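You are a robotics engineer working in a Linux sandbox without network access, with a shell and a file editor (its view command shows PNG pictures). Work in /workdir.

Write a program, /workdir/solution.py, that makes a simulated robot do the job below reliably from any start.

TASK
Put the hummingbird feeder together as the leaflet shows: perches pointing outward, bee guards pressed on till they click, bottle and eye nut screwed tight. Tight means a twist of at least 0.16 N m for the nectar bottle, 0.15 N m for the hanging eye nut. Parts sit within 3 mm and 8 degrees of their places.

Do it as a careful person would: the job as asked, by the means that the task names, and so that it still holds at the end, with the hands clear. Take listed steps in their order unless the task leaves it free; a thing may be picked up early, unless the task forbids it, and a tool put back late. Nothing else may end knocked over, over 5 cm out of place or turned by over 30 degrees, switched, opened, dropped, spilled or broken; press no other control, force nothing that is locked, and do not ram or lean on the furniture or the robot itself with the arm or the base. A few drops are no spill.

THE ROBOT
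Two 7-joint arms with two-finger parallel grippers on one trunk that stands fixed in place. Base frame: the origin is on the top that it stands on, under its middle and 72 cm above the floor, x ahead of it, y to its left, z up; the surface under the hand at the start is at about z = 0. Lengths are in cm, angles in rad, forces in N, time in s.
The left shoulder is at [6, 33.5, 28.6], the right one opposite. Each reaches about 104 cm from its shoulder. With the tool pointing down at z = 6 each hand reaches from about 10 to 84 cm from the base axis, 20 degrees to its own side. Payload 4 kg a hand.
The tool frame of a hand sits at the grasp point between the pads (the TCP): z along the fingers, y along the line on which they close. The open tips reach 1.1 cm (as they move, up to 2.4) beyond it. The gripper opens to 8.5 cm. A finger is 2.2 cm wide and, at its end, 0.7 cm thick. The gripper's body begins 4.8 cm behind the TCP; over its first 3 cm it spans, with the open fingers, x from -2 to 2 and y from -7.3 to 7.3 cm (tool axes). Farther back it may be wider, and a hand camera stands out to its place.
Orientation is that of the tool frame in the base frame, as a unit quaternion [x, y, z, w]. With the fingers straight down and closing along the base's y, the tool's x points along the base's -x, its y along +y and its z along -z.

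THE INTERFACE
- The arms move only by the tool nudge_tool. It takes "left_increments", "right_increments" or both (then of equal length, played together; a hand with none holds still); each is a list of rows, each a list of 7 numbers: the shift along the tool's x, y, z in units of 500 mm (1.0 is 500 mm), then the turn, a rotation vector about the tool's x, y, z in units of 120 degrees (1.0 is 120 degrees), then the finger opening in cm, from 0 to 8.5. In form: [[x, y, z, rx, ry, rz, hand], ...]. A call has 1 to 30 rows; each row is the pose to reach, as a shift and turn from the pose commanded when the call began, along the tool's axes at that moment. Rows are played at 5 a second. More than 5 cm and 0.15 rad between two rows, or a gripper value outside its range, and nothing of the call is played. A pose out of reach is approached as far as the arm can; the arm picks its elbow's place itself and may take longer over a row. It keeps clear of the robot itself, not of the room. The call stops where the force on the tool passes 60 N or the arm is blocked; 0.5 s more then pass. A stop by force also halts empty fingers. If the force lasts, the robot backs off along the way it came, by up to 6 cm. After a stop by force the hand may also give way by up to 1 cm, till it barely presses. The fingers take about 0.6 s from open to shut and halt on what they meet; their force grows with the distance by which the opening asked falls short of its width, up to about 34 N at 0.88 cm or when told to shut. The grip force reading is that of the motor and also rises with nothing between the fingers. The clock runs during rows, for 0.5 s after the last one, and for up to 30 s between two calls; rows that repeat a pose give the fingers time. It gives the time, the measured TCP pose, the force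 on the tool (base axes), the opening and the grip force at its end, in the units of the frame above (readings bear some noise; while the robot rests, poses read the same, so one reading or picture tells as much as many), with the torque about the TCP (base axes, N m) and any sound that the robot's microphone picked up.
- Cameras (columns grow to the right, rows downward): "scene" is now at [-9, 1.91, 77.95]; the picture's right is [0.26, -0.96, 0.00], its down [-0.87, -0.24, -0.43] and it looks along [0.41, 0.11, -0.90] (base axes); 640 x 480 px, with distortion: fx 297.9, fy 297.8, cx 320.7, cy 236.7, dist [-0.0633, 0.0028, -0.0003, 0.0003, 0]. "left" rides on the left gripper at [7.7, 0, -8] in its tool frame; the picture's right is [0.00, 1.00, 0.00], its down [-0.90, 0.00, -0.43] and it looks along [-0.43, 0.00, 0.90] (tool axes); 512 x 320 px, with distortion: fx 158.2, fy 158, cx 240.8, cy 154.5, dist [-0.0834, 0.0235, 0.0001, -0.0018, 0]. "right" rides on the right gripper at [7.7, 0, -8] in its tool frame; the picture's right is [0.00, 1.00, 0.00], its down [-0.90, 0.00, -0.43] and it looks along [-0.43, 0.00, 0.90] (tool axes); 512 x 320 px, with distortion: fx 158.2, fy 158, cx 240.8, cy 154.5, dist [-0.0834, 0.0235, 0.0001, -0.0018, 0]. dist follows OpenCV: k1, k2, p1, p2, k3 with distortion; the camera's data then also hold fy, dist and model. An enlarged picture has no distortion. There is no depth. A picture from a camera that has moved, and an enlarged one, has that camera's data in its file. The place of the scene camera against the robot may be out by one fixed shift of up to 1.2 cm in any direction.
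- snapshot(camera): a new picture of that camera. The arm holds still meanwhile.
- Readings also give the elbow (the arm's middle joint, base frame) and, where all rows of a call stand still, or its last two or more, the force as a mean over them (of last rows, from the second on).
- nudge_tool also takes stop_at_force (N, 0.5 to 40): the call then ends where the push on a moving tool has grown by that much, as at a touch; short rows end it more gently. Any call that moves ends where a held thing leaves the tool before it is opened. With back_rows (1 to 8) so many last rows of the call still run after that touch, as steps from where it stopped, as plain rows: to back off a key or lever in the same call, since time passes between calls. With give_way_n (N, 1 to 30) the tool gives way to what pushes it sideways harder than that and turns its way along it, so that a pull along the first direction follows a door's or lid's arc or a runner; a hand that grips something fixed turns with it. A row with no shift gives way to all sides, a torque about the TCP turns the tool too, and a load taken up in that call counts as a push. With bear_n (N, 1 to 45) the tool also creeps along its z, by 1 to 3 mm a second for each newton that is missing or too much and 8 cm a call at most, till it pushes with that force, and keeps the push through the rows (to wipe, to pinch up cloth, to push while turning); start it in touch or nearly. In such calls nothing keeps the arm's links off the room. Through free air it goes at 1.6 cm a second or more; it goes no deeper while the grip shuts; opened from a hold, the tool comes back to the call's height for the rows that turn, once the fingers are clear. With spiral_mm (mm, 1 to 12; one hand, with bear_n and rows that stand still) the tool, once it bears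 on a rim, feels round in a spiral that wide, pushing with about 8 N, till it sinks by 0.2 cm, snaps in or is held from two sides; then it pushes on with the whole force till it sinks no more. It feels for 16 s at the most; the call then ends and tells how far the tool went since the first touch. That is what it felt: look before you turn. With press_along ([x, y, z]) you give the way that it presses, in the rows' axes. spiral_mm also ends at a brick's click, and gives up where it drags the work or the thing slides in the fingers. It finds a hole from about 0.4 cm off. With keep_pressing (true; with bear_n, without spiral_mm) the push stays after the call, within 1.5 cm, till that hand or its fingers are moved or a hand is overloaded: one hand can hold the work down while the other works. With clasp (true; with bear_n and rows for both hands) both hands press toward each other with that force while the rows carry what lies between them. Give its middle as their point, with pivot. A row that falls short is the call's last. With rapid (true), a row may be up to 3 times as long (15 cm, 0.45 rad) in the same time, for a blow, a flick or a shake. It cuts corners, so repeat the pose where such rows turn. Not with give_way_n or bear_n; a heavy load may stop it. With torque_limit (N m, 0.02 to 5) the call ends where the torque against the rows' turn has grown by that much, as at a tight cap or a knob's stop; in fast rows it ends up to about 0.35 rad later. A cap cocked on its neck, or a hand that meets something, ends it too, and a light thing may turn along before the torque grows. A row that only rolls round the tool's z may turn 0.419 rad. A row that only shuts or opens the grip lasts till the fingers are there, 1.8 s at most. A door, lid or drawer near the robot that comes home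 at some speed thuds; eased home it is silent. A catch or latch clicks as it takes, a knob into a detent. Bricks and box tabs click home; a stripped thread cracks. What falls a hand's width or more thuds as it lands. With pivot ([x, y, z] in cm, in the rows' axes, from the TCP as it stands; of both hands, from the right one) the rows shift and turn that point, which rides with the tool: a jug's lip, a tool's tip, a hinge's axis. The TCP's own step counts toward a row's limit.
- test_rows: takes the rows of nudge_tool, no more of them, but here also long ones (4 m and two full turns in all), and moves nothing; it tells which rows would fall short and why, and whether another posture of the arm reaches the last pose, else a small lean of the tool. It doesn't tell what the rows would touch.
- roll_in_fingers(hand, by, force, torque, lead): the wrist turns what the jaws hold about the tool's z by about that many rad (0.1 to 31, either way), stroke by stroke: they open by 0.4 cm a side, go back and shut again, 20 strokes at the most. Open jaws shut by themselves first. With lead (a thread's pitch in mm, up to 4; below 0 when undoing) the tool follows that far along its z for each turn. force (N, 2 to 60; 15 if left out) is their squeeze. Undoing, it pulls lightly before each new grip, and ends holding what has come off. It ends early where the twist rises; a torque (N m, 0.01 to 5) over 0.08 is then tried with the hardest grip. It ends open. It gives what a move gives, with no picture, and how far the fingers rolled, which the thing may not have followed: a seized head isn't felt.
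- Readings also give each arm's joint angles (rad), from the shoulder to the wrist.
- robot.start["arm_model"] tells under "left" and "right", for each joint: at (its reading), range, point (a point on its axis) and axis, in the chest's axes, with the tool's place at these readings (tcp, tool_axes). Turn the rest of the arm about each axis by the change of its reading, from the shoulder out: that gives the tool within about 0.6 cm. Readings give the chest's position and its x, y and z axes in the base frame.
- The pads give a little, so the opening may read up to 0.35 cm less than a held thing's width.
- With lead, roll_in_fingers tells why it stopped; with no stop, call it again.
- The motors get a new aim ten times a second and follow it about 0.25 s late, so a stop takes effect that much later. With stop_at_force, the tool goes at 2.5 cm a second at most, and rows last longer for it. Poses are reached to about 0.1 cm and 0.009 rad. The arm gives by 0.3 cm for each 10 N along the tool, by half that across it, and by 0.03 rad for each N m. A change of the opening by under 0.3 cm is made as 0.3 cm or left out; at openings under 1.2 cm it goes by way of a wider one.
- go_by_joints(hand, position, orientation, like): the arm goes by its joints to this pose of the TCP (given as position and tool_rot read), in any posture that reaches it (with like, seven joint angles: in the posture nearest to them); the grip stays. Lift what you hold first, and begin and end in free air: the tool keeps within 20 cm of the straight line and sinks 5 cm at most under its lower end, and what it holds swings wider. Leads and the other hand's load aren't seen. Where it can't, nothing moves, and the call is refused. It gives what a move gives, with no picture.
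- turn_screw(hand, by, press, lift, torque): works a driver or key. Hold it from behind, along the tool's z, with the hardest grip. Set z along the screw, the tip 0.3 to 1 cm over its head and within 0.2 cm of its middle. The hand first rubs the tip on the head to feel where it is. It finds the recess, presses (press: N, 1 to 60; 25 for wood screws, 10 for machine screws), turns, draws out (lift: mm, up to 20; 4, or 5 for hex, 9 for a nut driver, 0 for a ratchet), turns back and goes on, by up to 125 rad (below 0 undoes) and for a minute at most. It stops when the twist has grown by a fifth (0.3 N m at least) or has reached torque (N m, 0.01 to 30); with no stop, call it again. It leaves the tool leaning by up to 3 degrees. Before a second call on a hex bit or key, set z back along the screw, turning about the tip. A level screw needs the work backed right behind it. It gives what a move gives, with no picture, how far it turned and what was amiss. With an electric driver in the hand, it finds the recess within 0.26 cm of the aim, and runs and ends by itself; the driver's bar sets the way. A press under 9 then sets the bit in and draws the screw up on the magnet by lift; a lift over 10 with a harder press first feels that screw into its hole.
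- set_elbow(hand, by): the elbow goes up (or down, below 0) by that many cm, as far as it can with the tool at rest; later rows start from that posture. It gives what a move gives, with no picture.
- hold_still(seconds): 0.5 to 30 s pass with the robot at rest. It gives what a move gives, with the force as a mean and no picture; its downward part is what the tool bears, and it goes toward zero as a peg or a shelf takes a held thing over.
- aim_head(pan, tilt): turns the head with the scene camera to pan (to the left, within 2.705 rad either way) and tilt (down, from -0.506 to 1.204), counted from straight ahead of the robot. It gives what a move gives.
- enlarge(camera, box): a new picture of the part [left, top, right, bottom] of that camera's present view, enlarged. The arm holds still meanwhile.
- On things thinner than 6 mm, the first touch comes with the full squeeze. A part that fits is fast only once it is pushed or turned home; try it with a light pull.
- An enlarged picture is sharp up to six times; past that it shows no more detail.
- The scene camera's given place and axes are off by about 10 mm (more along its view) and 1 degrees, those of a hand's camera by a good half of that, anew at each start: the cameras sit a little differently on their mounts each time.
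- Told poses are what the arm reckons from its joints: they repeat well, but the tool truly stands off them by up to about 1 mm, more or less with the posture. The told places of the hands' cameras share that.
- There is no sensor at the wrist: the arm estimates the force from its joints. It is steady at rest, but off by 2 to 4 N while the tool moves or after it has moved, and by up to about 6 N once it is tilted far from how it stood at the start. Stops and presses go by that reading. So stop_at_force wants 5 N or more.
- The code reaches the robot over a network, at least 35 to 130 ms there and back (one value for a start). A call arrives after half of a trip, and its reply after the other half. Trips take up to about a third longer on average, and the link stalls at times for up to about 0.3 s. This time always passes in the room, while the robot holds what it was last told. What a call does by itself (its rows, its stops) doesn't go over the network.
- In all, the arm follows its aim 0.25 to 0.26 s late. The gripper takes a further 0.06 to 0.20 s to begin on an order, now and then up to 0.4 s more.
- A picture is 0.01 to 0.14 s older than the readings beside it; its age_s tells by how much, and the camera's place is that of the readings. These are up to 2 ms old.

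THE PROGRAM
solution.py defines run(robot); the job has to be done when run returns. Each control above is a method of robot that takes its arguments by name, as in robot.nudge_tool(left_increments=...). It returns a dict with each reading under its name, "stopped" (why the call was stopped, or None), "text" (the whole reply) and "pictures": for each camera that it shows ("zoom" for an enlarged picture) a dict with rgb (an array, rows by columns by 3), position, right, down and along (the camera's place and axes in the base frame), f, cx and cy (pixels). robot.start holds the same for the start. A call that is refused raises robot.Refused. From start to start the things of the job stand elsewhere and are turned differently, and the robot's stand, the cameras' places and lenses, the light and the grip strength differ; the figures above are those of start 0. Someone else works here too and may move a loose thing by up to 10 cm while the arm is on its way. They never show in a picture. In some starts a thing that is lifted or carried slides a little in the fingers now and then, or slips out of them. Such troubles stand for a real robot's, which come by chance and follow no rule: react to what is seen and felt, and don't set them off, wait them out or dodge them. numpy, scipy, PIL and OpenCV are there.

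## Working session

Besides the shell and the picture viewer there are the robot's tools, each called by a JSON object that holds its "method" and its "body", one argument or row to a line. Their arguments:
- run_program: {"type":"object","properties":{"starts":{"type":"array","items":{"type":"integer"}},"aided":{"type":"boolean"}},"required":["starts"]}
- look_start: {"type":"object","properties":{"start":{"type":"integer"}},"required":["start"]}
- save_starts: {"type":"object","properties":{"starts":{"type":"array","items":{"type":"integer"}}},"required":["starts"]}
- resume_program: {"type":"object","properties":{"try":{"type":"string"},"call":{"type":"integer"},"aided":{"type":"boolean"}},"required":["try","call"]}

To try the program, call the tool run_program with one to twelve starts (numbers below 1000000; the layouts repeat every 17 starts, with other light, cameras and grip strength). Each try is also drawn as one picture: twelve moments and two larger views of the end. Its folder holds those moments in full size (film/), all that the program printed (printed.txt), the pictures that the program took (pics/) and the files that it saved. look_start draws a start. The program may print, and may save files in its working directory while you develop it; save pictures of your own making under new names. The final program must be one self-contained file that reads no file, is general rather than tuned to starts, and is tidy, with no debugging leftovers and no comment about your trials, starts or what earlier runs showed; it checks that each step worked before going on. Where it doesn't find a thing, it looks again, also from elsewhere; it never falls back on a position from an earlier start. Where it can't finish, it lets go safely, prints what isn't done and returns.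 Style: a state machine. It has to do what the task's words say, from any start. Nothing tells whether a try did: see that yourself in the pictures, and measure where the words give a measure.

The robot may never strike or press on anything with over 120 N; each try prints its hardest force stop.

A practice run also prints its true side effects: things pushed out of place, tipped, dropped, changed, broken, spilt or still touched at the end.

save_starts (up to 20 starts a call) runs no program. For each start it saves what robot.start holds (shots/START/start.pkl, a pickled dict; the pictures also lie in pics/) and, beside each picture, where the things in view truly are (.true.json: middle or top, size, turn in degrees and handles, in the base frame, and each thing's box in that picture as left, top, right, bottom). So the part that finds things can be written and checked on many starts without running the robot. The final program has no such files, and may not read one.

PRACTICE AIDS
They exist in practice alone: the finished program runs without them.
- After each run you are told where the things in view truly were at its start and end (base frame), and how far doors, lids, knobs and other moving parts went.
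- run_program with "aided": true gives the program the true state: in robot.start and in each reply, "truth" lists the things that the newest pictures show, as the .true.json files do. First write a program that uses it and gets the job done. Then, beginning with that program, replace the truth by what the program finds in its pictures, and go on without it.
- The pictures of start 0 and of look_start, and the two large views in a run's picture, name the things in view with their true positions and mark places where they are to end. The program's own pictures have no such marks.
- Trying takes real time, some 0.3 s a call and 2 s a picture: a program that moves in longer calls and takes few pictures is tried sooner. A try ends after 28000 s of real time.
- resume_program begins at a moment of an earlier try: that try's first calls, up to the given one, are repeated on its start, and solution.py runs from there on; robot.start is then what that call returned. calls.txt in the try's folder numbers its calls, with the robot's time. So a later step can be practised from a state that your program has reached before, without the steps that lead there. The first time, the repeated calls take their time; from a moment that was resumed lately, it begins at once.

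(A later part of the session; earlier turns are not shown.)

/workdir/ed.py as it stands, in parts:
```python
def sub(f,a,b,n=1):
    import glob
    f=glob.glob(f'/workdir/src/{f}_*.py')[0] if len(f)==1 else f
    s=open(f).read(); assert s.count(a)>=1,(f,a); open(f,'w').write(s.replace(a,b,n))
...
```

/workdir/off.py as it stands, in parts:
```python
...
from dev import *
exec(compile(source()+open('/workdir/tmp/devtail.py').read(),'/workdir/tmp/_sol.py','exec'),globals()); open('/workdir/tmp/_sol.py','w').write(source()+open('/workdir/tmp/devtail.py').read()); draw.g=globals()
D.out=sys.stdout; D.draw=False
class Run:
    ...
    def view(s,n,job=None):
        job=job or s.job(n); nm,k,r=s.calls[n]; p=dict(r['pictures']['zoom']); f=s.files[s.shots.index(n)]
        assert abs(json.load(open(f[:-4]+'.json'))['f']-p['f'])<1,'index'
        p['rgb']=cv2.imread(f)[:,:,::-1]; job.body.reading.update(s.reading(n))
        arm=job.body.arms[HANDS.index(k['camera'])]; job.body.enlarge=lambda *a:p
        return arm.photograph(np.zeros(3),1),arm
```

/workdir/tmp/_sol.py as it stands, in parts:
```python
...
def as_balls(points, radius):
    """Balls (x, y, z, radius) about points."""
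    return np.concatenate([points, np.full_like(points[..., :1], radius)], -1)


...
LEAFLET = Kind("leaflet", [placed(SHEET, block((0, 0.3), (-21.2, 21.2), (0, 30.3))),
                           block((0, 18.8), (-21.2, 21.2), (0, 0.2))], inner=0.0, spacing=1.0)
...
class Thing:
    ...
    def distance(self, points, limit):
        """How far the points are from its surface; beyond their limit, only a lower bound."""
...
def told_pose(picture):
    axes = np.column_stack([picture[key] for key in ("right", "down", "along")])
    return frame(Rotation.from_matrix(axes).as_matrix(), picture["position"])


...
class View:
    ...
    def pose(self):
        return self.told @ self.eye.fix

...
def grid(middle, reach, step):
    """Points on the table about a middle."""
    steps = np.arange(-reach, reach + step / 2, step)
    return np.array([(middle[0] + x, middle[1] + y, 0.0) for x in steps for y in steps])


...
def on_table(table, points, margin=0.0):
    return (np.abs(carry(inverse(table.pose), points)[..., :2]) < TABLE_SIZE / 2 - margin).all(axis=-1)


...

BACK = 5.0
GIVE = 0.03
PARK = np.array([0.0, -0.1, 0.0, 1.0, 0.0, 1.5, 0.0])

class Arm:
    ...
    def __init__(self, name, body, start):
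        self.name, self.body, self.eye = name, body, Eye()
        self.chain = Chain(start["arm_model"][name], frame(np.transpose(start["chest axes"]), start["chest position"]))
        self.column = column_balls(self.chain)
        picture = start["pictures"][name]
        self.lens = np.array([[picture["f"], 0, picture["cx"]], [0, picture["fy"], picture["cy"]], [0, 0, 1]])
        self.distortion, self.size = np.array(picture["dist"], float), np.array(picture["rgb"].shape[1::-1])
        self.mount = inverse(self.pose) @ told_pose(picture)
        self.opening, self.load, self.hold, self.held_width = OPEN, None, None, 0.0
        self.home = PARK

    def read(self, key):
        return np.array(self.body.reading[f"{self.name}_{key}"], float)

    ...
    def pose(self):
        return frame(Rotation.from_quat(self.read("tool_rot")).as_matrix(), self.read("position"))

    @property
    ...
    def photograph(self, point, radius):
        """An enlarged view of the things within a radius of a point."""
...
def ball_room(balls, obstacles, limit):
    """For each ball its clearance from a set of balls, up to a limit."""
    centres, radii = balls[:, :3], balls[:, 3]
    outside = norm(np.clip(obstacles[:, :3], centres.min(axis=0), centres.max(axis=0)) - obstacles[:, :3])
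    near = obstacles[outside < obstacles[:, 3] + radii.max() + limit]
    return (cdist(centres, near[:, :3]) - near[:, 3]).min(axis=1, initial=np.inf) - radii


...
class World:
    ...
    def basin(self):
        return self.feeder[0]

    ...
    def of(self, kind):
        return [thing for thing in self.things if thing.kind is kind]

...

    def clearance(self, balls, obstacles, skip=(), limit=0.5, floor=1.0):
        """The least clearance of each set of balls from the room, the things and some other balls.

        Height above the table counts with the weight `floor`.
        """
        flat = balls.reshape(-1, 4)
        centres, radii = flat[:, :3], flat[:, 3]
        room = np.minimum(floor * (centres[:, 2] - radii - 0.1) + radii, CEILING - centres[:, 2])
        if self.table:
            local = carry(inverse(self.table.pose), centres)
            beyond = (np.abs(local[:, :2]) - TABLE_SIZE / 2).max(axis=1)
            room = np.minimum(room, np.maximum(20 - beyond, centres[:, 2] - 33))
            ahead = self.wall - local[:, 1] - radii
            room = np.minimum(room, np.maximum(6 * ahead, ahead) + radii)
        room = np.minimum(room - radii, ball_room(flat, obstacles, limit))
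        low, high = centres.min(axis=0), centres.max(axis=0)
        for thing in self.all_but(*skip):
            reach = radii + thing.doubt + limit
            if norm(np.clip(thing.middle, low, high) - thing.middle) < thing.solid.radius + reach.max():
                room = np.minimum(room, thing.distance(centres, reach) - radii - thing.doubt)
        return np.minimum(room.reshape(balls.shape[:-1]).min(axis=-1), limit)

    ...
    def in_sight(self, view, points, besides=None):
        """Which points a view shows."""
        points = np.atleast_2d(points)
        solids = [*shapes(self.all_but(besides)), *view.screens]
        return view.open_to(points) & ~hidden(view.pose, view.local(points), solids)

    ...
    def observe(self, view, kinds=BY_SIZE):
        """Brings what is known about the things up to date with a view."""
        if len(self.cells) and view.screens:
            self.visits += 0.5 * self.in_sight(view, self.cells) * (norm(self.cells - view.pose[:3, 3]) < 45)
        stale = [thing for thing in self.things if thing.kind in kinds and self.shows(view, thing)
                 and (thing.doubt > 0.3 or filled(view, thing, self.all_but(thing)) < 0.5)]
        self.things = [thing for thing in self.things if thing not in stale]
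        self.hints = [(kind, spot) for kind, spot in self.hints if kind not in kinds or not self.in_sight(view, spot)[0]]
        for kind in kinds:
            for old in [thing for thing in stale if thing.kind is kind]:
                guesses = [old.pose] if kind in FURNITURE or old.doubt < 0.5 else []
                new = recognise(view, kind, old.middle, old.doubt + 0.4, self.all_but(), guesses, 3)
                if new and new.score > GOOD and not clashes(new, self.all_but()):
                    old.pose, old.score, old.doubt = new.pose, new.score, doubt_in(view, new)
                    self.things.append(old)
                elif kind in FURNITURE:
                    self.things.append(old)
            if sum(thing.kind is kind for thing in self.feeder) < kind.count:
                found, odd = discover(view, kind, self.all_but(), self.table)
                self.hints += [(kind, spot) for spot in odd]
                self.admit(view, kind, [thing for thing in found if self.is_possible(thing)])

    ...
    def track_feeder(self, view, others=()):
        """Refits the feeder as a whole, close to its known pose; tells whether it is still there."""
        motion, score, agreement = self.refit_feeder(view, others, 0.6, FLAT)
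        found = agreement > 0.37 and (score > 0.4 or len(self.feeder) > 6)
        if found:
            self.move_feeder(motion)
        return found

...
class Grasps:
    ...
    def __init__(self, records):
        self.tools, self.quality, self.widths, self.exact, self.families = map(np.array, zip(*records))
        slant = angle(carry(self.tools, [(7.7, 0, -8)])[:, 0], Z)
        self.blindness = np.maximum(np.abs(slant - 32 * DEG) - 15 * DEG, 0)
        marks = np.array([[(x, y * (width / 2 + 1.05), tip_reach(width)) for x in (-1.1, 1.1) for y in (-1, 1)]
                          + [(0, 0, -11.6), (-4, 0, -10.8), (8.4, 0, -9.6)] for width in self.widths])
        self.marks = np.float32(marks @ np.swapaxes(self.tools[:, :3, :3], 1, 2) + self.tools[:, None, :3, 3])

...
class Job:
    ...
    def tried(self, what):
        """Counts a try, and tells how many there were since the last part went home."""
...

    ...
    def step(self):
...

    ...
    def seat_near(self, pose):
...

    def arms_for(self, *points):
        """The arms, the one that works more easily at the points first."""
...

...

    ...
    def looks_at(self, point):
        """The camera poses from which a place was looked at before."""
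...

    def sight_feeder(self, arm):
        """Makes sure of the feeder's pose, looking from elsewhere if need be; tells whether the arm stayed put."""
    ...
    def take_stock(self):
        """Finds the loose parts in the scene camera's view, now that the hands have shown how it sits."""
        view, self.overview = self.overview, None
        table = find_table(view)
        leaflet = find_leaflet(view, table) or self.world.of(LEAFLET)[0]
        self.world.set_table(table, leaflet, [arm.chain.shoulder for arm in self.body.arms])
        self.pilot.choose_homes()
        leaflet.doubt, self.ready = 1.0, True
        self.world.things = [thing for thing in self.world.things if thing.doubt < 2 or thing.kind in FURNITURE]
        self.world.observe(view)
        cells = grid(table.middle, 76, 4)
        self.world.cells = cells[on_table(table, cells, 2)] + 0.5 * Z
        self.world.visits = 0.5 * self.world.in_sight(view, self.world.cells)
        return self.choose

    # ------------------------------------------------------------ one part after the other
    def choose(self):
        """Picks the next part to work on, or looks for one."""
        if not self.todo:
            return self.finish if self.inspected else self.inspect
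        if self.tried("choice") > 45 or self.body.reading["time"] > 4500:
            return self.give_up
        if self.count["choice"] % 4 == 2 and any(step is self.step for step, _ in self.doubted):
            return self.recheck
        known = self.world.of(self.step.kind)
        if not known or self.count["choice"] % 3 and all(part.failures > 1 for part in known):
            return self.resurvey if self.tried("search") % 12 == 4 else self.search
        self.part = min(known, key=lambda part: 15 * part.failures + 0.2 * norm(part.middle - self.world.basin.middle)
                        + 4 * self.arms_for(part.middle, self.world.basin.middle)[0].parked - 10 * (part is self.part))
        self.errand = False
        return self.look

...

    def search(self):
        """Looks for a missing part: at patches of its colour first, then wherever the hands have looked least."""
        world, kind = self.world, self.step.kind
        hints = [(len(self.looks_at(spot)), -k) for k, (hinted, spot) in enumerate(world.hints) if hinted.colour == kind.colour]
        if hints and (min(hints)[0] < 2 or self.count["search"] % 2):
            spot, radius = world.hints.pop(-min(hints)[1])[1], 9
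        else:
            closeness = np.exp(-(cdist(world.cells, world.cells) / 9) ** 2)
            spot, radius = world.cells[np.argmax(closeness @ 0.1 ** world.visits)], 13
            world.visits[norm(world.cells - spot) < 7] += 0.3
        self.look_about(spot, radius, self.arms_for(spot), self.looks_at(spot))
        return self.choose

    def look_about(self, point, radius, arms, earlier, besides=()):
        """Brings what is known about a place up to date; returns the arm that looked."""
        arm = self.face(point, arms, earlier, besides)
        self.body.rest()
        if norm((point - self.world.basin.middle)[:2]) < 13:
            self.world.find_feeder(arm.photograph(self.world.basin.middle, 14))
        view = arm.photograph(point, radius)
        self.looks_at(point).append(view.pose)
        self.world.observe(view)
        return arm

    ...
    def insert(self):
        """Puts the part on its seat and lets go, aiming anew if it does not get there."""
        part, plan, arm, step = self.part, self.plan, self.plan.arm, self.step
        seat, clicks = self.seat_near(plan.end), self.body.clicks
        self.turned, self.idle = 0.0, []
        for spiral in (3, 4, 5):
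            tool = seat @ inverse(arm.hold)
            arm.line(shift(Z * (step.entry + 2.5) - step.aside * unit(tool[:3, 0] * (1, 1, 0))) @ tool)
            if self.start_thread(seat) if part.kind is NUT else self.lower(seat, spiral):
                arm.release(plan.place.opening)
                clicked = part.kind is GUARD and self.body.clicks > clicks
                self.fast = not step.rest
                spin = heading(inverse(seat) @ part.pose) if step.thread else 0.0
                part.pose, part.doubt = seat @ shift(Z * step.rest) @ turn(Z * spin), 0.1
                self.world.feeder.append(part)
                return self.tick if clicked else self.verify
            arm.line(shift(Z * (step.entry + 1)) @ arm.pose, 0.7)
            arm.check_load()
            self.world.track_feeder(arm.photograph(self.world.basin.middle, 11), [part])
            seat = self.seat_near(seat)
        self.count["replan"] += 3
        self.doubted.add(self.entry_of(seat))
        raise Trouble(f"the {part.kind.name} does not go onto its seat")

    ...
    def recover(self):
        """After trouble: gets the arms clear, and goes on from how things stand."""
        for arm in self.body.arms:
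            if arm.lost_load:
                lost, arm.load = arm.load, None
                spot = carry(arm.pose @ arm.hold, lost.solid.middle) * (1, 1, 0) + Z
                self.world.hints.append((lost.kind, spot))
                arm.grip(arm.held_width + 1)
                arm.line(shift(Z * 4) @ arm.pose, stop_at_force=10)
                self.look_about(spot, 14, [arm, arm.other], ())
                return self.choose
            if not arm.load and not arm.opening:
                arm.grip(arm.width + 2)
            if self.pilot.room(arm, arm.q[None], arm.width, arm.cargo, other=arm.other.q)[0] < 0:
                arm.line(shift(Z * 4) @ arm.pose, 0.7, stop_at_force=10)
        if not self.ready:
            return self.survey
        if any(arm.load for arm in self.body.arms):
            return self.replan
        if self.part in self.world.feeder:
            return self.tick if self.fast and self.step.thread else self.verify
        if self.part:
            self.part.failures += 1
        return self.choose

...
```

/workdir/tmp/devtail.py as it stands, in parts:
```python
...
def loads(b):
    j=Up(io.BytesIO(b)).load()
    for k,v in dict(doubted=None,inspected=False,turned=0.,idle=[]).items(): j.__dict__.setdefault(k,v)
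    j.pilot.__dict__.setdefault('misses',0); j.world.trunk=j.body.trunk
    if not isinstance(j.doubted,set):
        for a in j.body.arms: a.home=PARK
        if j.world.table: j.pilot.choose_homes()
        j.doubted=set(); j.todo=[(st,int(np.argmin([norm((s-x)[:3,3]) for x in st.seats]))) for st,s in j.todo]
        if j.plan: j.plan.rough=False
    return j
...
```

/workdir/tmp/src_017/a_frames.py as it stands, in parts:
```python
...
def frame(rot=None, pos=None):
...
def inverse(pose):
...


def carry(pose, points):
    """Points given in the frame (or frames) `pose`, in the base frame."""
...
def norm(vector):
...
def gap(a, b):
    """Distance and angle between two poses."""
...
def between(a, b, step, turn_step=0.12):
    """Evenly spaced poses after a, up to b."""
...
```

```bash
cd /workdir && cat src/e_vision.py
```

```text
# ---------------------------------------------------------------- pictures and model fitting

# How far a fit may take a thing from its expected pose: along x, y and z, and about them.
FREE = (3.0, 3.0, 3.0, 1.0, 1.0, 1.0)
LOOSE = (1.0, 1.0, 0.3, 0.3, 0.3, 1.0)
SNUG = (0.3, 0.3, 0.04, 0.03, 0.03, 0.2)
HELD = (0.06, 0.2, 0.08, 0.03, 0.1, 0.03)
FLAT = (1.0, 1.0, 0.02, 0.002, 0.002, 1.0)
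SLIDING = (0.2, 0.2, 0.02, 0.001, 0.001, 0.003)
FIXED = (0.005, 0.005, 0.005, 0.02, 0.02, 0.02)


class Thing:
    """A thing of some kind at a pose that is known to within `doubt` cm."""

    def __init__(self, kind, pose, doubt=0.1):
        self.kind, self.solid, self.pose, self.doubt = kind, kind.solid, pose, doubt
        self.score, self.seen, self.failures = 0.0, 0.0, 0
        self.expect(FLAT)

    def expect(self, spread, axes=np.eye(3)):
        """Ties the next fit to the present pose, with a spread along and about the given axes."""
        rot = np.kron(np.eye(2), axes)
        self.belief, self.firmness = self.pose, rot @ np.diag(1 / np.square(spread)) @ rot.T
        return self

    @property
    def middle(self):
        return carry(self.pose, self.solid.middle)

    @property
    def cloud(self):
        return carry(self.pose, self.solid.cloud)

    def distance(self, points, limit):
        """How far the points are from its surface; beyond their limit, only a lower bound."""
        local = carry(inverse(self.pose), points)
        distance = norm(local - np.clip(local, self.solid.low, self.solid.high))
        near, most = distance < limit, np.max(limit)
        distance[near] = np.minimum(self.kind.tree.query(local[near], distance_upper_bound=most)[0], most)
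        return distance


def displace(things, motion):
    for thing in things:
        thing.pose = motion @ thing.pose


class Eye:
    """A camera, with the correction from its told pose to its true one."""

    def __init__(self, offset=0.7, twist=0.012):
        self.fix = np.eye(4)
        self.spread = np.repeat([offset, twist], 3)
        self.firmness = np.diag(1 / self.spread ** 2)


def told_pose(picture):
    axes = np.column_stack([picture[key] for key in ("right", "down", "along")])
    return frame(Rotation.from_matrix(axes).as_matrix(), picture["position"])


def ramp(value, start, end):
    return np.clip((value - start) / (end - start), 0, 1)


def hues(rgb):
    """Redness, yellowness and lightness, all on a logarithmic scale."""
    red, green, blue = np.moveaxis(np.log(rgb + 8), -1, 0)
    return red - green, green - blue, (red + green + blue) / 3


class View:
    """An enlarged picture, which has no distortion, and the parts of the robot that hide things in it."""

    def __init__(self, picture, eye, screens=(), balls=None):
        self.eye, self.told, self.screens = eye, told_pose(picture), list(screens)
        self.focal, self.centre = picture["f"], np.array([picture["cx"], picture["cy"]])
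        self.rgb = cv2.GaussianBlur(np.asarray(picture["rgb"], np.float32), (0, 0), 0.8)
        self.size, self.made, self.focus = np.array(self.rgb.shape[1::-1]), {}, (np.zeros(3), np.inf)
        red, yellow, light = hues(self.rgb[::4, ::4])
        grey = (np.abs(red) < 0.2) & (np.abs(yellow - 0.08) < 0.25) & (light > 3.9)
        self.cast = (np.median(red[grey]), np.median(yellow[grey])) if grey.sum() > 300 else (0.0, 0.1)
        self.depth = np.full(self.rgb.shape[:2], np.inf, np.float32)
        if balls is not None:
            local = self.local(balls[:, :3])
            for k in np.argsort(-local[:, 2]):
                if local[k, 2] > balls[k, 3] + 1:
                    ring = cross(unit(local[k]), [(np.cos(a), np.sin(a), 0) for a in np.arange(12) * PI / 6])
                    corners = np.clip(self.pixels(local[k] + unit(ring) * balls[k, 3]), -9999, 9999)
                    cv2.fillConvexPoly(self.depth, corners.astype(np.int32), float(local[k, 2]))

    def around(self, point, radius, fineness=np.inf):
        """The part of the picture about a point, with at most `fineness` pixels per cm."""
        scale, middle = self.scale(point), self.project(point)
        low = np.clip(middle - 1.3 * radius * scale, 0, self.size - 24).astype(int)
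        high = np.clip(middle + 1.3 * radius * scale, low + 24, self.size).astype(int)
        ratio = min(1.0, max(fineness / scale, 16 / (high - low).min()))
        part, window = copy.copy(self), np.s_[low[1]:high[1], low[0]:high[0]]
        part.rgb = cv2.resize(self.rgb[window], None, fx=ratio, fy=ratio, interpolation=cv2.INTER_AREA)
        part.size, part.made = np.array(part.rgb.shape[1::-1]), {}
        part.depth = cv2.resize(self.depth[window], tuple(part.size), interpolation=cv2.INTER_NEAREST)
        part.focal, part.centre = self.focal * ratio, (self.centre - low + 0.5) * ratio - 0.5
        return part

    def focused(self, point, radius):
        """The same view, in which only the edges within a radius of a point count."""
        part = self.around(point, radius + 1, 45)
        part.focus = point, radius
        return part

    @property
    def pose(self):
        return self.told @ self.eye.fix

    def local(self, points):
        return carry(inverse(self.pose), points)

    def pixels(self, local):
        return local[..., :2] / np.maximum(local[..., 2:], 1e-3) * self.focal + self.centre

    def project(self, points):
        return self.pixels(self.local(points))

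    def scale(self, point):
        """Pixels per cm at a point."""
        return self.focal / max(self.local(point)[2], 1.0)

    def rays(self, pixels):
        flat = (np.asarray(pixels, float) - self.centre) / self.focal
        return np.concatenate([flat, np.ones_like(flat[..., :1])], -1) @ self.pose[:3, :3].T

    def on_level(self, pixels, height):
        rays, origin = self.rays(pixels), self.pose[:3, 3]
        return origin + rays * (height - origin[2]) / np.minimum(rays[..., 2:], -1e-3)

    def shows(self, pixels, margin=2):
        return ((pixels > margin) & (pixels < self.size - 1 - margin)).all(axis=-1)

    def open_to(self, points):
        """Which points lie in the picture, with no arm in front of them."""
        local = self.local(points)
        pixels = self.pixels(local)
        cells = np.clip(pixels, 0, self.size - 1).astype(int)
        return (self.shows(pixels, 3) & (local[..., 2] > 2) & (norm(points - self.focus[0]) < self.focus[1])
                & (local[..., 2] < self.depth[cells[..., 1], cells[..., 0]]))

    def slopes(self, shrink=1):
        """The relative slopes of three tones along the columns and the rows of the shrunk picture."""
        if shrink not in self.made:
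            tone = self.rgb @ np.float32([[0.3, 0.5, 0.2], [0.9, -0.9, 0.0], [0.3, 0.3, -0.6]]).T
            if shrink > 1:
                tone = cv2.GaussianBlur(tone, (0, 0), 0.45 * shrink)[::shrink, ::shrink]
            light = cv2.GaussianBlur(tone[..., 0], (0, 0), max(8 / shrink, 3))[..., None] + 20
            self.made[shrink] = [cv2.Sobel(tone, cv2.CV_32F, dx, 1 - dx, scale=1 / 8) / light for dx in (1, 0)]
        return self.made[shrink]

    def field(self, shrink):
        """Edge directions (as doubled angles) times their distinctness, in the shrunk picture."""
        if ("field", shrink) not in self.made:
            gx, gy = self.slopes(shrink)
            doubled = np.dstack([(gx * gx - gy * gy).sum(axis=2), (2 * gx * gy).sum(axis=2)])
            self.made["field", shrink] = doubled / (norm(doubled)[..., None] + np.float32(0.035 ** 2))
        return self.made["field", shrink]

    def stain(self, colour):
        """How surely each pixel has a colour."""
        if colour not in self.made:
            red, yellow, light = hues(self.rgb)
            red, yellow = red - self.cast[0], yellow - self.cast[1]
            scale = self.scale(self.on_level(self.size / 2, 0))
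            pad = np.ones((int(np.clip(0.9 * scale, 3, 60)),) * 2, np.uint8)
            if colour == "red":
                stain = ramp(red, 0.07, 0.18) * ramp(yellow - 0.2 * red, 0.15, 0.05)
            elif colour == "green":
                stain = ramp(red, -0.1, -0.3) * ramp(yellow, 0.0, 0.12)
                on_red = cv2.dilate(self.stain("red") * ramp(red, 0.5, 0.7), pad, iterations=2)
                stain = np.maximum(stain, on_red * cv2.dilate(stain, pad, iterations=3) * ramp(yellow, 0.12, 0.25))
            elif colour == "gold":
                stain = ramp(yellow - red, 0.15, 0.4) * ramp(yellow, 0.35, 0.55) * ramp(red, -0.12, -0.02)
                pale = cv2.dilate(stain, pad) * ramp(yellow - red, 0.08, 0.2) * ramp(red, -0.12, -0.02) * ramp(light, 4.7, 4.9)
                glare = cv2.morphologyEx(stain, cv2.MORPH_CLOSE, pad) * ramp(light, 5.3, 5.4)
                stain = np.max([stain, pale, glare], axis=0)
            elif colour == "wood":
                stain = ramp(yellow, 0.1, 0.2) * ramp(red, 0.0, 0.06) * ramp(yellow - 0.3 * red, 0.0, 0.1)
            else:
                size = int(np.clip(2.4 * scale, 5, 250))
                lift = cv2.morphologyEx(light, cv2.MORPH_TOPHAT, np.ones((size, size), np.uint8))
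                stain = ramp(lift, 0.1, 0.22) * ramp(np.hypot(red, yellow), 0.3, 0.2)
            self.made[colour] = (stain * ramp(light, 2.7, 3.0)).astype(np.float32)
        return self.made[colour]

    def silhouette(self, solids, rim=0):
        """The pixels that the (solid, pose) pairs cover, widened by `rim` pixels."""
        mask = np.zeros(self.size[::-1], np.uint8)
        for solid, pose in solids:
            local = self.local(carry(pose, solid.points))
            faces = solid.faces[solid.facing(carry(inverse(pose), self.pose[:3, 3]))]
            corners = np.clip(self.pixels(local), -2e4, 2e4)[faces[(local[faces, 2] > 0.5).all(axis=1)]]
            near = ((corners.max(axis=1) > 0) & (corners.min(axis=1) < self.size)).all(axis=1)
            for triangle in np.rint(corners[near] * 16).astype(np.int32):
                cv2.fillConvexPoly(mask, triangle, 1, shift=4)
        return cv2.dilate(mask, np.ones((2 * int(rim) + 1,) * 2, np.uint8)) > 0


def sample(image, pixels):
    """The image's values at pixels given as an (n, m, 2) array."""
    return cv2.remap(image, pixels.astype(np.float32), None, cv2.INTER_LINEAR, borderMode=cv2.BORDER_REPLICATE)


def shapes(things):
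    return [(thing.solid, thing.pose) for thing in things]


def hidden(camera, local, solids, slack=0.04):
    """Which points, given in the frame of a camera's pose, lie behind any of the (solid, pose) pairs."""
    result = np.zeros(len(local), bool)
    for solid, pose in solids:
        pose = inverse(camera) @ pose
        middle = carry(pose, solid.middle)
        near = np.flatnonzero(~result & (norm(cross(unit(local), middle)) < solid.radius))
        if not len(near):
            continue
        corners = carry(pose, solid.points)[solid.faces[solid.facing(inverse(pose)[:3, 3])]]
        spans = cross(np.roll(corners, -1, axis=1), np.roll(corners, -2, axis=1))
        volume = np.sum(spans[:, 0] * corners[:, 0], axis=1)
        spans = (spans[np.abs(volume) > 1e-7] / volume[np.abs(volume) > 1e-7, None, None]).astype(np.float32)
        points = (local[near] * (1 - slack / norm(local[near]))[:, None]).astype(np.float32).T
        a, b, c = (spans[:, k] @ points for k in range(3))
        result[near] = ((np.minimum(np.minimum(a, b), c) >= 0) & (a + b + c > 1)).any(axis=0)
    return result


class Outline:
    """Points along the edges of a thing that show in a view."""

    def __init__(self, view, thing, others=(), most=500):
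        self.view, self.thing, solid, inner = view, thing, thing.solid, thing.kind.inner
        eye = carry(inverse(thing.pose), view.pose[:3, 3])
        front = solid.facing(eye)[solid.sides]
        turning = front[:, 0] != front[:, 1]
        chosen = np.flatnonzero(turning | (solid.sharp & front.any(axis=1) & (inner > 0)))
        start, end = solid.points[solid.edges[chosen]].transpose(1, 0, 2)
        lengths = norm(cross(end - start, unit(start - eye)))
        total = np.cumsum(lengths)
        step = max(2.5 / view.scale(thing.middle), min(total[-1], 80 * view.focus[1]) / (2 * most))
        marks = np.arange(step / 2, total[-1], step)
        which = np.searchsorted(total, marks)
        self.tangents = (end - start)[which]
        self.points = end[which] - self.tangents * ((total[which] - marks) / lengths[which])[:, None]
        local, _, normals = self.locate()
        keep = ~hidden(view.pose, local, [(solid, thing.pose)])
        whole = keep.sum()
        keep &= view.open_to(carry(thing.pose, self.points))
        keep[keep] = ~hidden(view.pose, local[keep], [*shapes(others), *view.screens])
        self.share = keep.sum() / max(whole, 1)
        local, normals = local[keep], np.pad(normals[keep], ((0, 0), (0, 1)))
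        aside = normals * 2 * local[:, 2:] / view.focal
        self.rim = np.zeros(len(local))
        for sign in (1, -1):
            self.rim += sign * ~hidden(view.pose, 50 * (local + sign * aside), [(solid, thing.pose)])
        self.points, self.tangents = self.points[keep], self.tangents[keep]
        self.weight = np.where(self.rim != 0, 1.0, inner)

    def locate(self):
        """The points in the camera's frame and in the picture, and the edges' normals there."""
        pose = inverse(self.view.pose) @ self.thing.pose
        local = carry(pose, self.points)
        normals = unit(cross(local, self.tangents @ pose[:3, :3].T)[:, :2])
        return local, self.view.pixels(local), normals

    def seek(self, reach):
        """For each point the offset along its normal to the likeliest edge, and how distinct that is."""
        _, pixels, normals = self.locate()
        span = int(np.ceil(2 * reach)) + 1
        steps = np.arange(-span, span + 1)
        probe = pixels[:, None] + steps[:, None] * normals[:, None]
        gx, gy = (sample(slope, probe) for slope in self.view.slopes())
        nx, ny = normals[:, 0, None, None], normals[:, 1, None, None]
        across = norm(gx * nx + gy * ny)
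        strength = np.maximum(across - 1.2 * norm(gx * ny - gy * nx), 0)[:, 1:-1]
        before, here, after = across[:, :-2], across[:, 1:-1], across[:, 2:]
        peak = (here >= before) & (here > after)
        merit = peak * strength / (strength + 0.04) * np.exp(-0.5 * (steps[1:-1] / reach) ** 2)
        best = np.arange(len(pixels)), merit.argmax(axis=1)
        bend = np.minimum(before - 2 * here + after, -1e-6)[best]
        offset = steps[1:-1][best[1]] + np.clip(0.5 * (before - after)[best] / bend, -0.5, 0.5)
        distinct = (peak * strength)[best] ** 2
        self.marks = pixels + offset[:, None] * normals
        self.trust = distinct / (distinct + 0.012 ** 2)
        return offset

    def match(self):
        """The weighted share of the points that have an edge on them."""
        if not self.weight.sum():
            return 0.0
        tolerance = max(1.1, 0.035 * self.view.scale(self.thing.middle))
        close = np.exp(-0.5 * (self.seek(tolerance) / tolerance) ** 2)
        return float(np.average(self.trust * close, weights=self.weight))

    def best_shift(self, reach):
        """Slides the outline by up to `reach` pixels: the best agreement and its shift."""
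        if self.weight.sum() < 5:
            return 0.0, np.zeros(2)
        _, pixels, normals = self.locate()
        shrink = int(np.clip(np.ptp(pixels, axis=0).max() / 70, 1, 4))
        span = int(np.ceil(reach / shrink))
        field = np.pad(self.view.field(shrink), ((span, span + 1), (span, span + 1), (0, 0)))
        cells = np.rint(pixels / shrink).astype(int)
        low, high = cells.min(axis=0), cells.max(axis=0) + 1
        stamp = np.zeros((*(high - low)[::-1], 2), np.float32)
        doubled = np.column_stack([normals[:, 0] ** 2 - normals[:, 1] ** 2, 2 * normals[:, 0] * normals[:, 1]])
        np.add.at(stamp, tuple((cells - low).T[::-1]), doubled * self.weight[:, None] / self.weight.sum())
        agreement = cv2.matchTemplate(field[low[1]:high[1] + 2 * span, low[0]:high[0] + 2 * span], stamp, cv2.TM_CCORR)
        _, top, _, where = cv2.minMaxLoc(agreement)
        return top, (np.array(where) - span) * float(shrink)


def slide(view, thing, reach, others=(), level=True):
    """Moves a thing by up to `reach` cm to where its edges agree best with the picture."""
    middle = thing.middle
    agreement, moved = Outline(view, thing, others, 350).best_shift(reach * view.scale(middle))
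    pixel = view.project(middle) + moved
    across = view.pose[:3, 3] + view.rays(pixel) * view.local(middle)[2]
    thing.pose = shift((view.on_level(pixel, middle[2]) if level else across) - middle) @ thing.pose
    return agreement


def fit(things, views, reaches=(5, 3, 1.5, 1.2), others=(), eyes=(), riders=()):
    """Fits the things' poses, and the given cameras' corrections, to the edges in the views.

    Riders move as one with the first thing; others only hide edges.
    """
    slots = {id(item): slice(6 * k, 6 * k + 6) for k, item in enumerate([*things, *eyes])}
    for reach in reaches:
        outlines = [Outline(view, thing, [other for other in (*others, *things, *riders) if other is not thing])
                    for view in views for thing in (*things, *riders)]
        outlines = [outline for outline in outlines if outline.weight.sum() > 5]
        for step in range(4):
            square, pull = np.zeros((6 * len(slots),) * 2), np.zeros(6 * len(slots))
            for item in (*things, *eyes):
                if item in eyes:
                    error = np.r_[item.fix[:3, 3], rotvec(item.fix[:3, :3])]
                else:
                    error = np.r_[item.middle - carry(item.belief, item.solid.middle),
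                                  rotvec(item.pose[:3, :3] @ item.belief[:3, :3].T)]
                square[slots[id(item)], slots[id(item)]] = item.firmness
                pull[slots[id(item)]] = -item.firmness @ error
            for outline in outlines:
                view, thing = outline.view, things[0] if outline.thing in riders else outline.thing
                if step % 2 == 0:
                    outline.seek(reach)
                local, pixels, normals = outline.locate()
                miss = np.sum((outline.marks - pixels) * normals, axis=1)
                weight = outline.weight * outline.trust / (1 + (miss / (0.7 * reach)) ** 2) ** 2
                weight *= min(1.0, 80 / outline.weight.sum()) / 0.6 ** 2
                slope = np.column_stack([normals, -np.sum(normals * local[:, :2], axis=1) / local[:, 2]])
                slope *= view.focal / local[:, 2:]
                world = slope @ view.pose[:3, :3].T
                lever = carry(outline.thing.pose, outline.points) - thing.middle
                jac = np.zeros((len(miss), len(pull)))
                jac[:, slots[id(thing)]] = np.hstack([world, cross(lever, world)])
                if view.eye in eyes:
                    jac[:, slots[id(view.eye)]] = -np.hstack([slope, cross(local, slope)])
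                square += jac.T @ (jac * weight[:, None])
                pull += jac.T @ (miss * weight)
            change = np.linalg.solve(square, pull).reshape(-1, 2, 3)
            for thing, (move, twist) in zip(things, change):
                displace([thing, *riders] if thing is things[0] else [thing], shift(move) @ turn_about(twist, thing.middle))
            for eye, (move, twist) in zip(eyes, change[len(things):]):
                eye.fix = eye.fix @ shift(move) @ turn(twist)
    for thing in (*things, *riders):
        own = [outline for outline in outlines if outline.thing is thing]
        thing.seen = max((outline.share for outline in own), default=0.0)
        thing.score = min((outline.match() for outline in own if outline.share > 0.4 * thing.seen), default=0.0)


def align_eye(eye, views, poses, solid):
    """Sets a camera's correction so that a solid's poses, found view by view, become one on the table."""
    marks = solid.middle + solid.radius * np.array([X, -X, Y, -Y]) * 0.7
    local = [view.local(carry(pose, marks)) for view, pose in zip(views, poses)]

    def unpack(values):
        return shift(values[:3]) @ turn(values[3:6]), shift(*values[6:8], 0) @ turn(Z * values[8])

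    def misses(values):
        fix, pose = unpack(values)
        errors = [carry(view.told @ fix, seen) - carry(pose, marks) for view, seen in zip(views, local)]
        return np.r_[np.ravel(errors) / 0.1, values[:6] / eye.spread]

    guess = np.r_[np.zeros(6), poses[0][:2, 3], heading(poses[0])]
    eye.fix, pose = unpack(least_squares(misses, guess, loss="soft_l1", f_scale=2.0).x)
    return pose


def aim_eye(view, pixels, points):
    """Sets a view's camera correction so that known points appear at their pixels."""
    def misses(values):
        view.eye.fix = shift(values[:3]) @ turn(values[3:])
        return np.r_[np.ravel(view.project(points) - pixels) / 1.5, values / view.eye.spread]

    misses(least_squares(misses, np.zeros(6), loss="cauchy", f_scale=3.0, x_scale=view.eye.spread).x)
```

```bash
cd /workdir && sed -n 1,60p src/d_kin.py && cat ed.py && cat tmp/w4.py | head -40
```

```text
# ---------------------------------------------------------------- kinematics

class Chain:
    """Forward and inverse kinematics of one arm, for many postures at once."""

    def __init__(self, model, chest):
        self.point = carry(chest, model["point"])
        self.axis = unit(np.array(model["axis"]) @ chest[:3, :3].T)
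        axes = Rotation.from_matrix(np.array(model["tool_axes"]).T).as_matrix()
        self.tool = chest @ frame(axes, model["tcp"])
        self.tool, self.point, self.axis = self.forward(-np.array(model["at"]))
        self.low, self.high = np.array(model["range"]).T
        self.high[3] -= 0.07
        self.shoulder = self.point[1]
        self.upper, self.fore = np.diff(self.point[[1, 3, 5], 2])
        self.hand = self.tool[2, 3] - self.point[5, 2]
        self.sense = np.sign(self.axis.sum(axis=1))

    def forward(self, q):
        """Tool pose, joint points and joint axes."""
        q = np.asarray(q, float)
        rot = np.broadcast_to(np.eye(3), q.shape[:-1] + (3, 3))
        pos = np.zeros(q.shape[:-1] + (3,))
        points, axes = [], []
        for k in range(7):
            skew = cross(np.eye(3), self.axis[k])
            value = q[..., k, None, None]
            points.append(rot @ self.point[k] + pos)
            axes.append(rot @ self.axis[k])
            rot = rot @ (np.eye(3) + np.sin(value) * skew + (1 - np.cos(value)) * (skew @ skew))
            pos = points[-1] - rot @ self.point[k]
        tool = np.zeros(q.shape[:-1] + (4, 4))
        tool[..., :3, :3] = rot @ self.tool[:3, :3]
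        tool[..., :3, 3] = rot @ self.tool[:3, 3] + pos
        tool[..., 3, 3] = 1
        return tool, np.stack(points, -2), np.stack(axes, -2)

    def settle(self, q, target, rounds=3):
        """Least-motion steps toward the target, as the arm takes them; also the miss."""
        for last in [False] * rounds + [True]:
            tool, points, axes = self.forward(q)
            twist = 0.5 * sum(cross(tool[..., :3, k], target[..., :3, k]) for k in range(3))
            error = np.concatenate([(target[..., :3, 3] - tool[..., :3, 3]) / 100, twist], -1)
            if last:
                return q, 100 * norm(error[..., :3]) + 20 * norm(twist)
            jac = np.concatenate([cross(axes, tool[..., None, :3, 3] - points) / 100, axes], -1)
            square = np.swapaxes(jac, -1, -2) @ jac + 1e-5 * np.eye(6)
            q = q + np.clip((jac @ np.linalg.solve(square, error[..., None]))[..., 0], -0.4, 0.4)

    def slack(self, q):
        """How far the nearest joint is from its end."""
        return np.minimum(q - self.low, self.high - q).min(axis=-1)

    def within_reach(self, wrists):
        distance = norm(wrists - self.shoulder)
        return (distance > 25) & (distance < self.upper + self.fore - 0.15)

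    def postures(self, targets, swivels=(0.0, 0.45, -0.45, 0.9, -0.9)):
        """Elbow-up postures that reach the targets: the target's index and the joint angles."""
def sub(f,a,b,n=1):
    import glob
    f=glob.glob(f'/workdir/src/{f}_*.py')[0] if len(f)==1 else f
    s=open(f).read(); assert s.count(a)>=1,(f,a); open(f,'w').write(s.replace(a,b,n))
def between(f,a,b,new):
    import glob
    f=glob.glob(f'/workdir/src/{f}_*.py')[0] if len(f)==1 else f
    s=open(f).read(); i=s.index(a); j=s.index(b,i+1) if b else len(s); open(f,'w').write(s[:i]+new+s[j:])
import re,glob,collections,numpy as np
rows=collections.defaultdict(list)
for d in sorted(glob.glob('runs/01[7-9]_*')):
    kind=None;last=None
    for b in re.split(r'\n(?=\[\d+\] #)',open(d+'/log.txt').read()):
        m=re.search(r'make_plan ([a-z ]+) \[',b)
        if m: kind=m[1]
        if re.match(r'\[\d+\].* insert',b):
            y=re.search(r'measure_load True .* s (\S+) w (\S+) y (\S+)',b)
            sp=re.search(r'spiral (\[.*\]) -> (\[.*\])',b)
            if y: rows[kind].append((d[-2:],float(y[3]),float(y[1]),bool(sp),sp and sp[2],b.count('spiral ')))
for k,r in rows.items():
    y=np.array([x[1] for x in r]); print(k,len(r),'y mean %.3f sd %.3f max %.2f'%(y.mean(),y.std(),abs(y).max()),'spirals',sum(x[3] for x in r),'repeat',sum(x[5]>1 for x in r))
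    if k in('ant moat','bottle','cover','eye nut'): print('  ',[x[:3]+((x[4],) if x[3] else ()) for x in r])
    else: print('  ',[(x[0],x[1],x[4]) for x in r if x[3]])
```

```bash
cd /workdir && grep -n "^HANDS\|^OPEN\|^MAST" src/*.py && cat > tmp/e30.py <<'EOF'
exec(open('ed.py').read())
sub('g','''        self.mount = inverse(self.pose) @ told_pose(picture)
''','''        self.bias = np.zeros(3)
        self.bias = picture["position"] - carry(self.pose, CAMERA)
        self.bias *= norm(self.bias) < 0.5
        self.mount = inverse(self.pose) @ told_pose(picture)
''')
sub('g','''        return frame(Rotation.from_quat(self.read("tool_rot")).as_matrix(), self.read("position"))
''','''        """The tool's pose, without the steady offset that its reading has against the place of the camera."""
        return frame(Rotation.from_quat(self.read("tool_rot")).as_matrix(), self.read("position") + self.bias)
''')
sub('g','''BACK = 5.0
''','''BACK = 5.0
CAMERA = np.array([7.7, 0.0, -8.0])
''')
sub('i','carry(self.tools, [(7.7, 0, -8)])[:, 0]','carry(self.tools, CAMERA[None])[:, 0]')
sub('tmp/devtail.py',"    j.pilot.__dict__.setdefault('misses',0)","    for a in j.body.arms: a.__dict__.setdefault('bias',np.zeros(3))\n    j.pilot.__dict__.setdefault('misses',0)")
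# search
sub('h','''        if len(self.cells) and view.screens:
            self.visits += 0.5 * self.in_sight(view, self.cells) * (norm(self.cells - view.pose[:3, 3]) < 45)
''','''        if len(self.cells):
            seen, close = self.in_sight(view, self.cells), norm(self.cells - view.pose[:3, 3]) < 45
            self.visits = self.visits + 0.6 * (seen & close) if view.screens else np.maximum(self.visits, seen)
''')
sub('j','''        self.world.observe(view)
        cells = grid(table.middle, 76, 4)
        self.world.cells = cells[on_table(table, cells, 2)] + 0.5 * Z
        self.world.visits = 0.5 * self.world.in_sight(view, self.world.cells)
        return self.choose
''','''        self.world.chart()
        self.world.observe(view)
        return self.choose
''')
sub('h','''    def clearance(self, balls''','''    def chart(self):
        """Divides the free part of the table into cells, to keep count of where the cameras have looked."""
        cells = grid(self.table.middle, 76, 4) + 0.5 * Z
        cells = cells[on_table(self.table, cells, 2) & (ball_room(as_balls(cells, 0), self.trunk, 1) > -1)]
        self.cells = cells[np.min([sheet.distance(cells, 2.0) for sheet in self.of(LEAFLET)], axis=0) > 1]
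        self.visits = np.zeros(len(self.cells))

    def least_seen(self):
        """The middle of the stretch of table that the cameras have seen least of; it then counts as tried."""
        closeness = np.exp(-(cdist(self.cells, self.cells) / 11) ** 2)
        spot = self.cells[np.argmax(closeness @ 0.1 ** self.visits)]
        self.visits[norm(self.cells - spot) < 9] += 0.4
        return spot

    def clearance(self, balls''')
between('j','''    def search(self):''','''    def look_about(''','''    def search(self):
        """Looks for a missing part, by turns at patches of its colour and where the cameras have looked least."""
        world, colour, turns = self.world, self.step.kind.colour, self.count["search"]
        hints = [(len(self.looks_at(spot)), -k) for k, (kind, spot) in enumerate(world.hints) if kind.colour == colour]
        if hints and (turns % 2 or turns < 4 and not min(hints)[0]):
            spot, radius = world.hints.pop(-min(hints)[1])[1], 9
        else:
            spot, radius = world.least_seen(), 17
        self.look_about(spot, radius, self.arms_for(spot), self.looks_at(spot))
        return self.choose

''')
sub('j','self.tried("choice") > 45','self.tried("choice") > 70')
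sub('j','self.tried("search") % 12 == 4','self.tried("search") % 14 == 8')
# insert
sub('j','''            self.world.track_feeder(arm.photograph(self.world.basin.middle, 11), [part])
            seat = self.seat_near(seat)
''','''            before, stayed, seat = seat, self.sight_feeder(arm), self.seat_near(seat)
            if not stayed or gap(before, seat)[0] > 0.7:
                return self.replan
''')
EOF
python tmp/e30.py; grep -n "def carry" -A8 src/a_frames.py; grep -n "column_balls\|^MAST" -A6 src/d_kin.py | head -40
```

```text
src/a_frames.py:22:HANDS = ("left", "right")
src/d_kin.py:107:OPEN = 8.5
src/d_kin.py:184:MAST = np.array([(0, 0, 0.5, 5.3), (0, 0, 3.5, 5.3), (0, 0, 7, 4.8), (-8, 0, 10, 4.0), (-12, 0, 78, 9.0)]
56:def carry(pose, points):
57-    """Points given in the frame (or frames) `pose`, in the base frame."""
58-    return np.asarray(points, float) @ np.swapaxes(pose[..., :3, :3], -1, -2) + (
59-        pose[..., None, :3, 3] if pose.ndim > 2 else pose[:3, 3])
60-
61-
62-def norm(vector):
63-    return np.sqrt(np.einsum("...i,...i", vector, vector))
64-
177:def column_balls(chain):
178-    """An arm's fixed foot and its shoulder."""
179-    x, y, z = chain.shoulder
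180-    return np.array(beads((x, y, 0), (x, y, 18), 4.85, 10) + beads((x - 3.5, y, 1), (x - 3.5, y, 7), 3.0, 3)
181-                    + [(x, y, z - 5, 5.8), (x, y, z + 1, 6.4)])
182-
183-
184:MAST = np.array([(0, 0, 0.5, 5.3), (0, 0, 3.5, 5.3), (0, 0, 7, 4.8), (-8, 0, 10, 4.0), (-12, 0, 78, 9.0)]
185-                + beads((-5, 0, 10.5), (4.8, 0, 10.5), 3.4, 5) + beads((0, 0, 12), (-16.5, 0, 76), 2.6, 24))
```

```bash
cd /workdir && cat > tmp/e31.py <<'EOF'
exec(open('ed.py').read())
sub('j','self.tried("search") % 14 == 8','self.tried("search") % 14 == 5')
sub('j','''                self.world.hints.append((lost.kind, spot))
''','''                self.world.hints.append((lost.kind, spot))
                self.world.visits[norm(self.world.cells - spot) < 22] = 0
''')
EOF
python tmp/e31.py; export OMP_NUM_THREADS=1; cat tmp/w3.py; python tmp/w3.py | cut -c1-200 | tail -40
```

```text
exec(open('off.py').read())
import re
st=collections.defaultdict(collections.Counter)
for d in sorted(glob.glob('runs/01[5-9]_*')):
    R=Run(d[5:]); txt=open(d+'/log.txt').read(); blocks=re.split(r'\n(?=\[\d+\] #)',txt)
    for k,(n,name,b) in enumerate(R.cps[:-3]):
        if name=='pick':
            j=R.cp(k); kind=j.part.kind; g=j.plan.grasp
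            if j.plan.rough: key=(kind.name,'rough',0)
            else:
                grip=min([x for x in kind.grips if abs(x.width-j.plan.width)<1e-6],key=lambda x:angle(x.axis,g[:3,1]))
                l=carry(inverse(g),grip.places.mean(0)); key=(kind.name,j.plan.width,round(tip_reach(j.plan.width)-l[2],2))
            out='miss' if 'not as planned' in blocks[k] else 'block' if 'did not get' in blocks[k] else None
            if not out:
                if R.cps[k+1][1]!='carry': continue
                out='slip' if 'TROUBLE' in blocks[k+1] and ('left the tool' in blocks[k+1] or 'slipped' in blocks[k+1]) else 'ok'
            st[key][out]+=1
for k in sorted(st,key=str): print(k,dict(st[k]))
('bottle', np.float64(5.55), np.float64(2.6)) {'ok': 3}
('bottle', np.float64(5.55), np.float64(2.9)) {'ok': 1}
('bottle', np.float64(5.55), np.float64(3.24)) {'ok': 1}
('cover', 'rough', 0) {'ok': 1}
('cover', np.float64(4.6), np.float64(0.15)) {'ok': 1}
('cover', np.float64(4.6), np.float64(0.3)) {'ok': 8, 'slip': 1}
('cover', np.float64(4.6), np.float64(0.45)) {'ok': 27, 'miss': 1, 'slip': 2, 'block': 1}
('eye nut', np.float64(0.47), np.float64(1.1)) {'ok': 24, 'slip': 8}
('eye nut', np.float64(2.37), np.float64(0.15)) {'ok': 3}
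('eye nut', np.float64(2.37), np.float64(0.3)) {'ok': 2, 'slip': 2}
('eye nut', np.float64(2.37), np.float64(0.45)) {'ok': 4, 'slip': 2}
('eye nut', np.float64(2.37), np.float64(0.6)) {'ok': 1}
('eye nut', np.float64(2.37), np.float64(0.8)) {'ok': 6}
('eye nut', np.float64(2.37), np.float64(1.1)) {'slip': 1, 'ok': 1}
('eye nut', np.float64(2.87), np.float64(0.15)) {'miss': 6, 'slip': 2, 'ok': 3}
('eye nut', np.float64(2.87), np.float64(0.3)) {'ok': 4, 'slip': 1}
('eye nut', np.float64(2.87), np.float64(0.45)) {'ok': 7, 'slip': 2}
('eye nut', np.float64(2.87), np.float64(0.6)) {'ok': 1}
('flower', np.float64(3.6), np.float64(-0.08)) {'miss': 1}
('flower', np.float64(3.6), np.float64(0.0)) {'miss': 2}
('flower', np.float64(3.6), np.float64(0.03)) {'miss': 1}
('flower', np.float64(3.6), np.float64(0.04)) {'ok': 3}
('flower', np.float64(3.6), np.float64(0.07)) {'ok': 1}
('flower', np.float64(3.6), np.float64(0.15)) {'ok': 3}
('flower', np.float64(3.6), np.float64(0.3)) {'ok': 30, 'slip': 1}
('flower', np.float64(3.6), np.float64(0.45)) {'ok': 168, 'miss': 8, 'slip': 5, 'block': 2}
('perch', 'rough', 0) {'ok': 5, 'slip': 1}
('perch', np.float64(0.5), np.float64(0.15)) {'ok': 1}
('perch', np.float64(0.5), np.float64(0.3)) {'ok': 2}
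('perch', np.float64(0.5), np.float64(0.45)) {'ok': 4}
('perch', np.float64(0.5), np.float64(0.6)) {'ok': 7}
('perch', np.float64(0.5), np.float64(0.8)) {'ok': 5}
('perch', np.float64(1.3), np.float64(0.15)) {'ok': 9}
('perch', np.float64(1.3), np.float64(0.3)) {'ok': 30, 'slip': 1}
('perch', np.float64(1.3), np.float64(0.45)) {'ok': 105, 'slip': 5}
('perch', np.float64(1.3), np.float64(0.6)) {'ok': 2}
('perch', np.float64(1.3), np.float64(0.8)) {'ok': 4}
('perch', np.float64(1.3), np.float64(1.1)) {'ok': 25, 'slip': 1}
('perch', np.float64(1.3), np.float64(1.5)) {'ok': 17}
('perch', np.float64(4.35), np.float64(0.3)) {'ok': 2}
```

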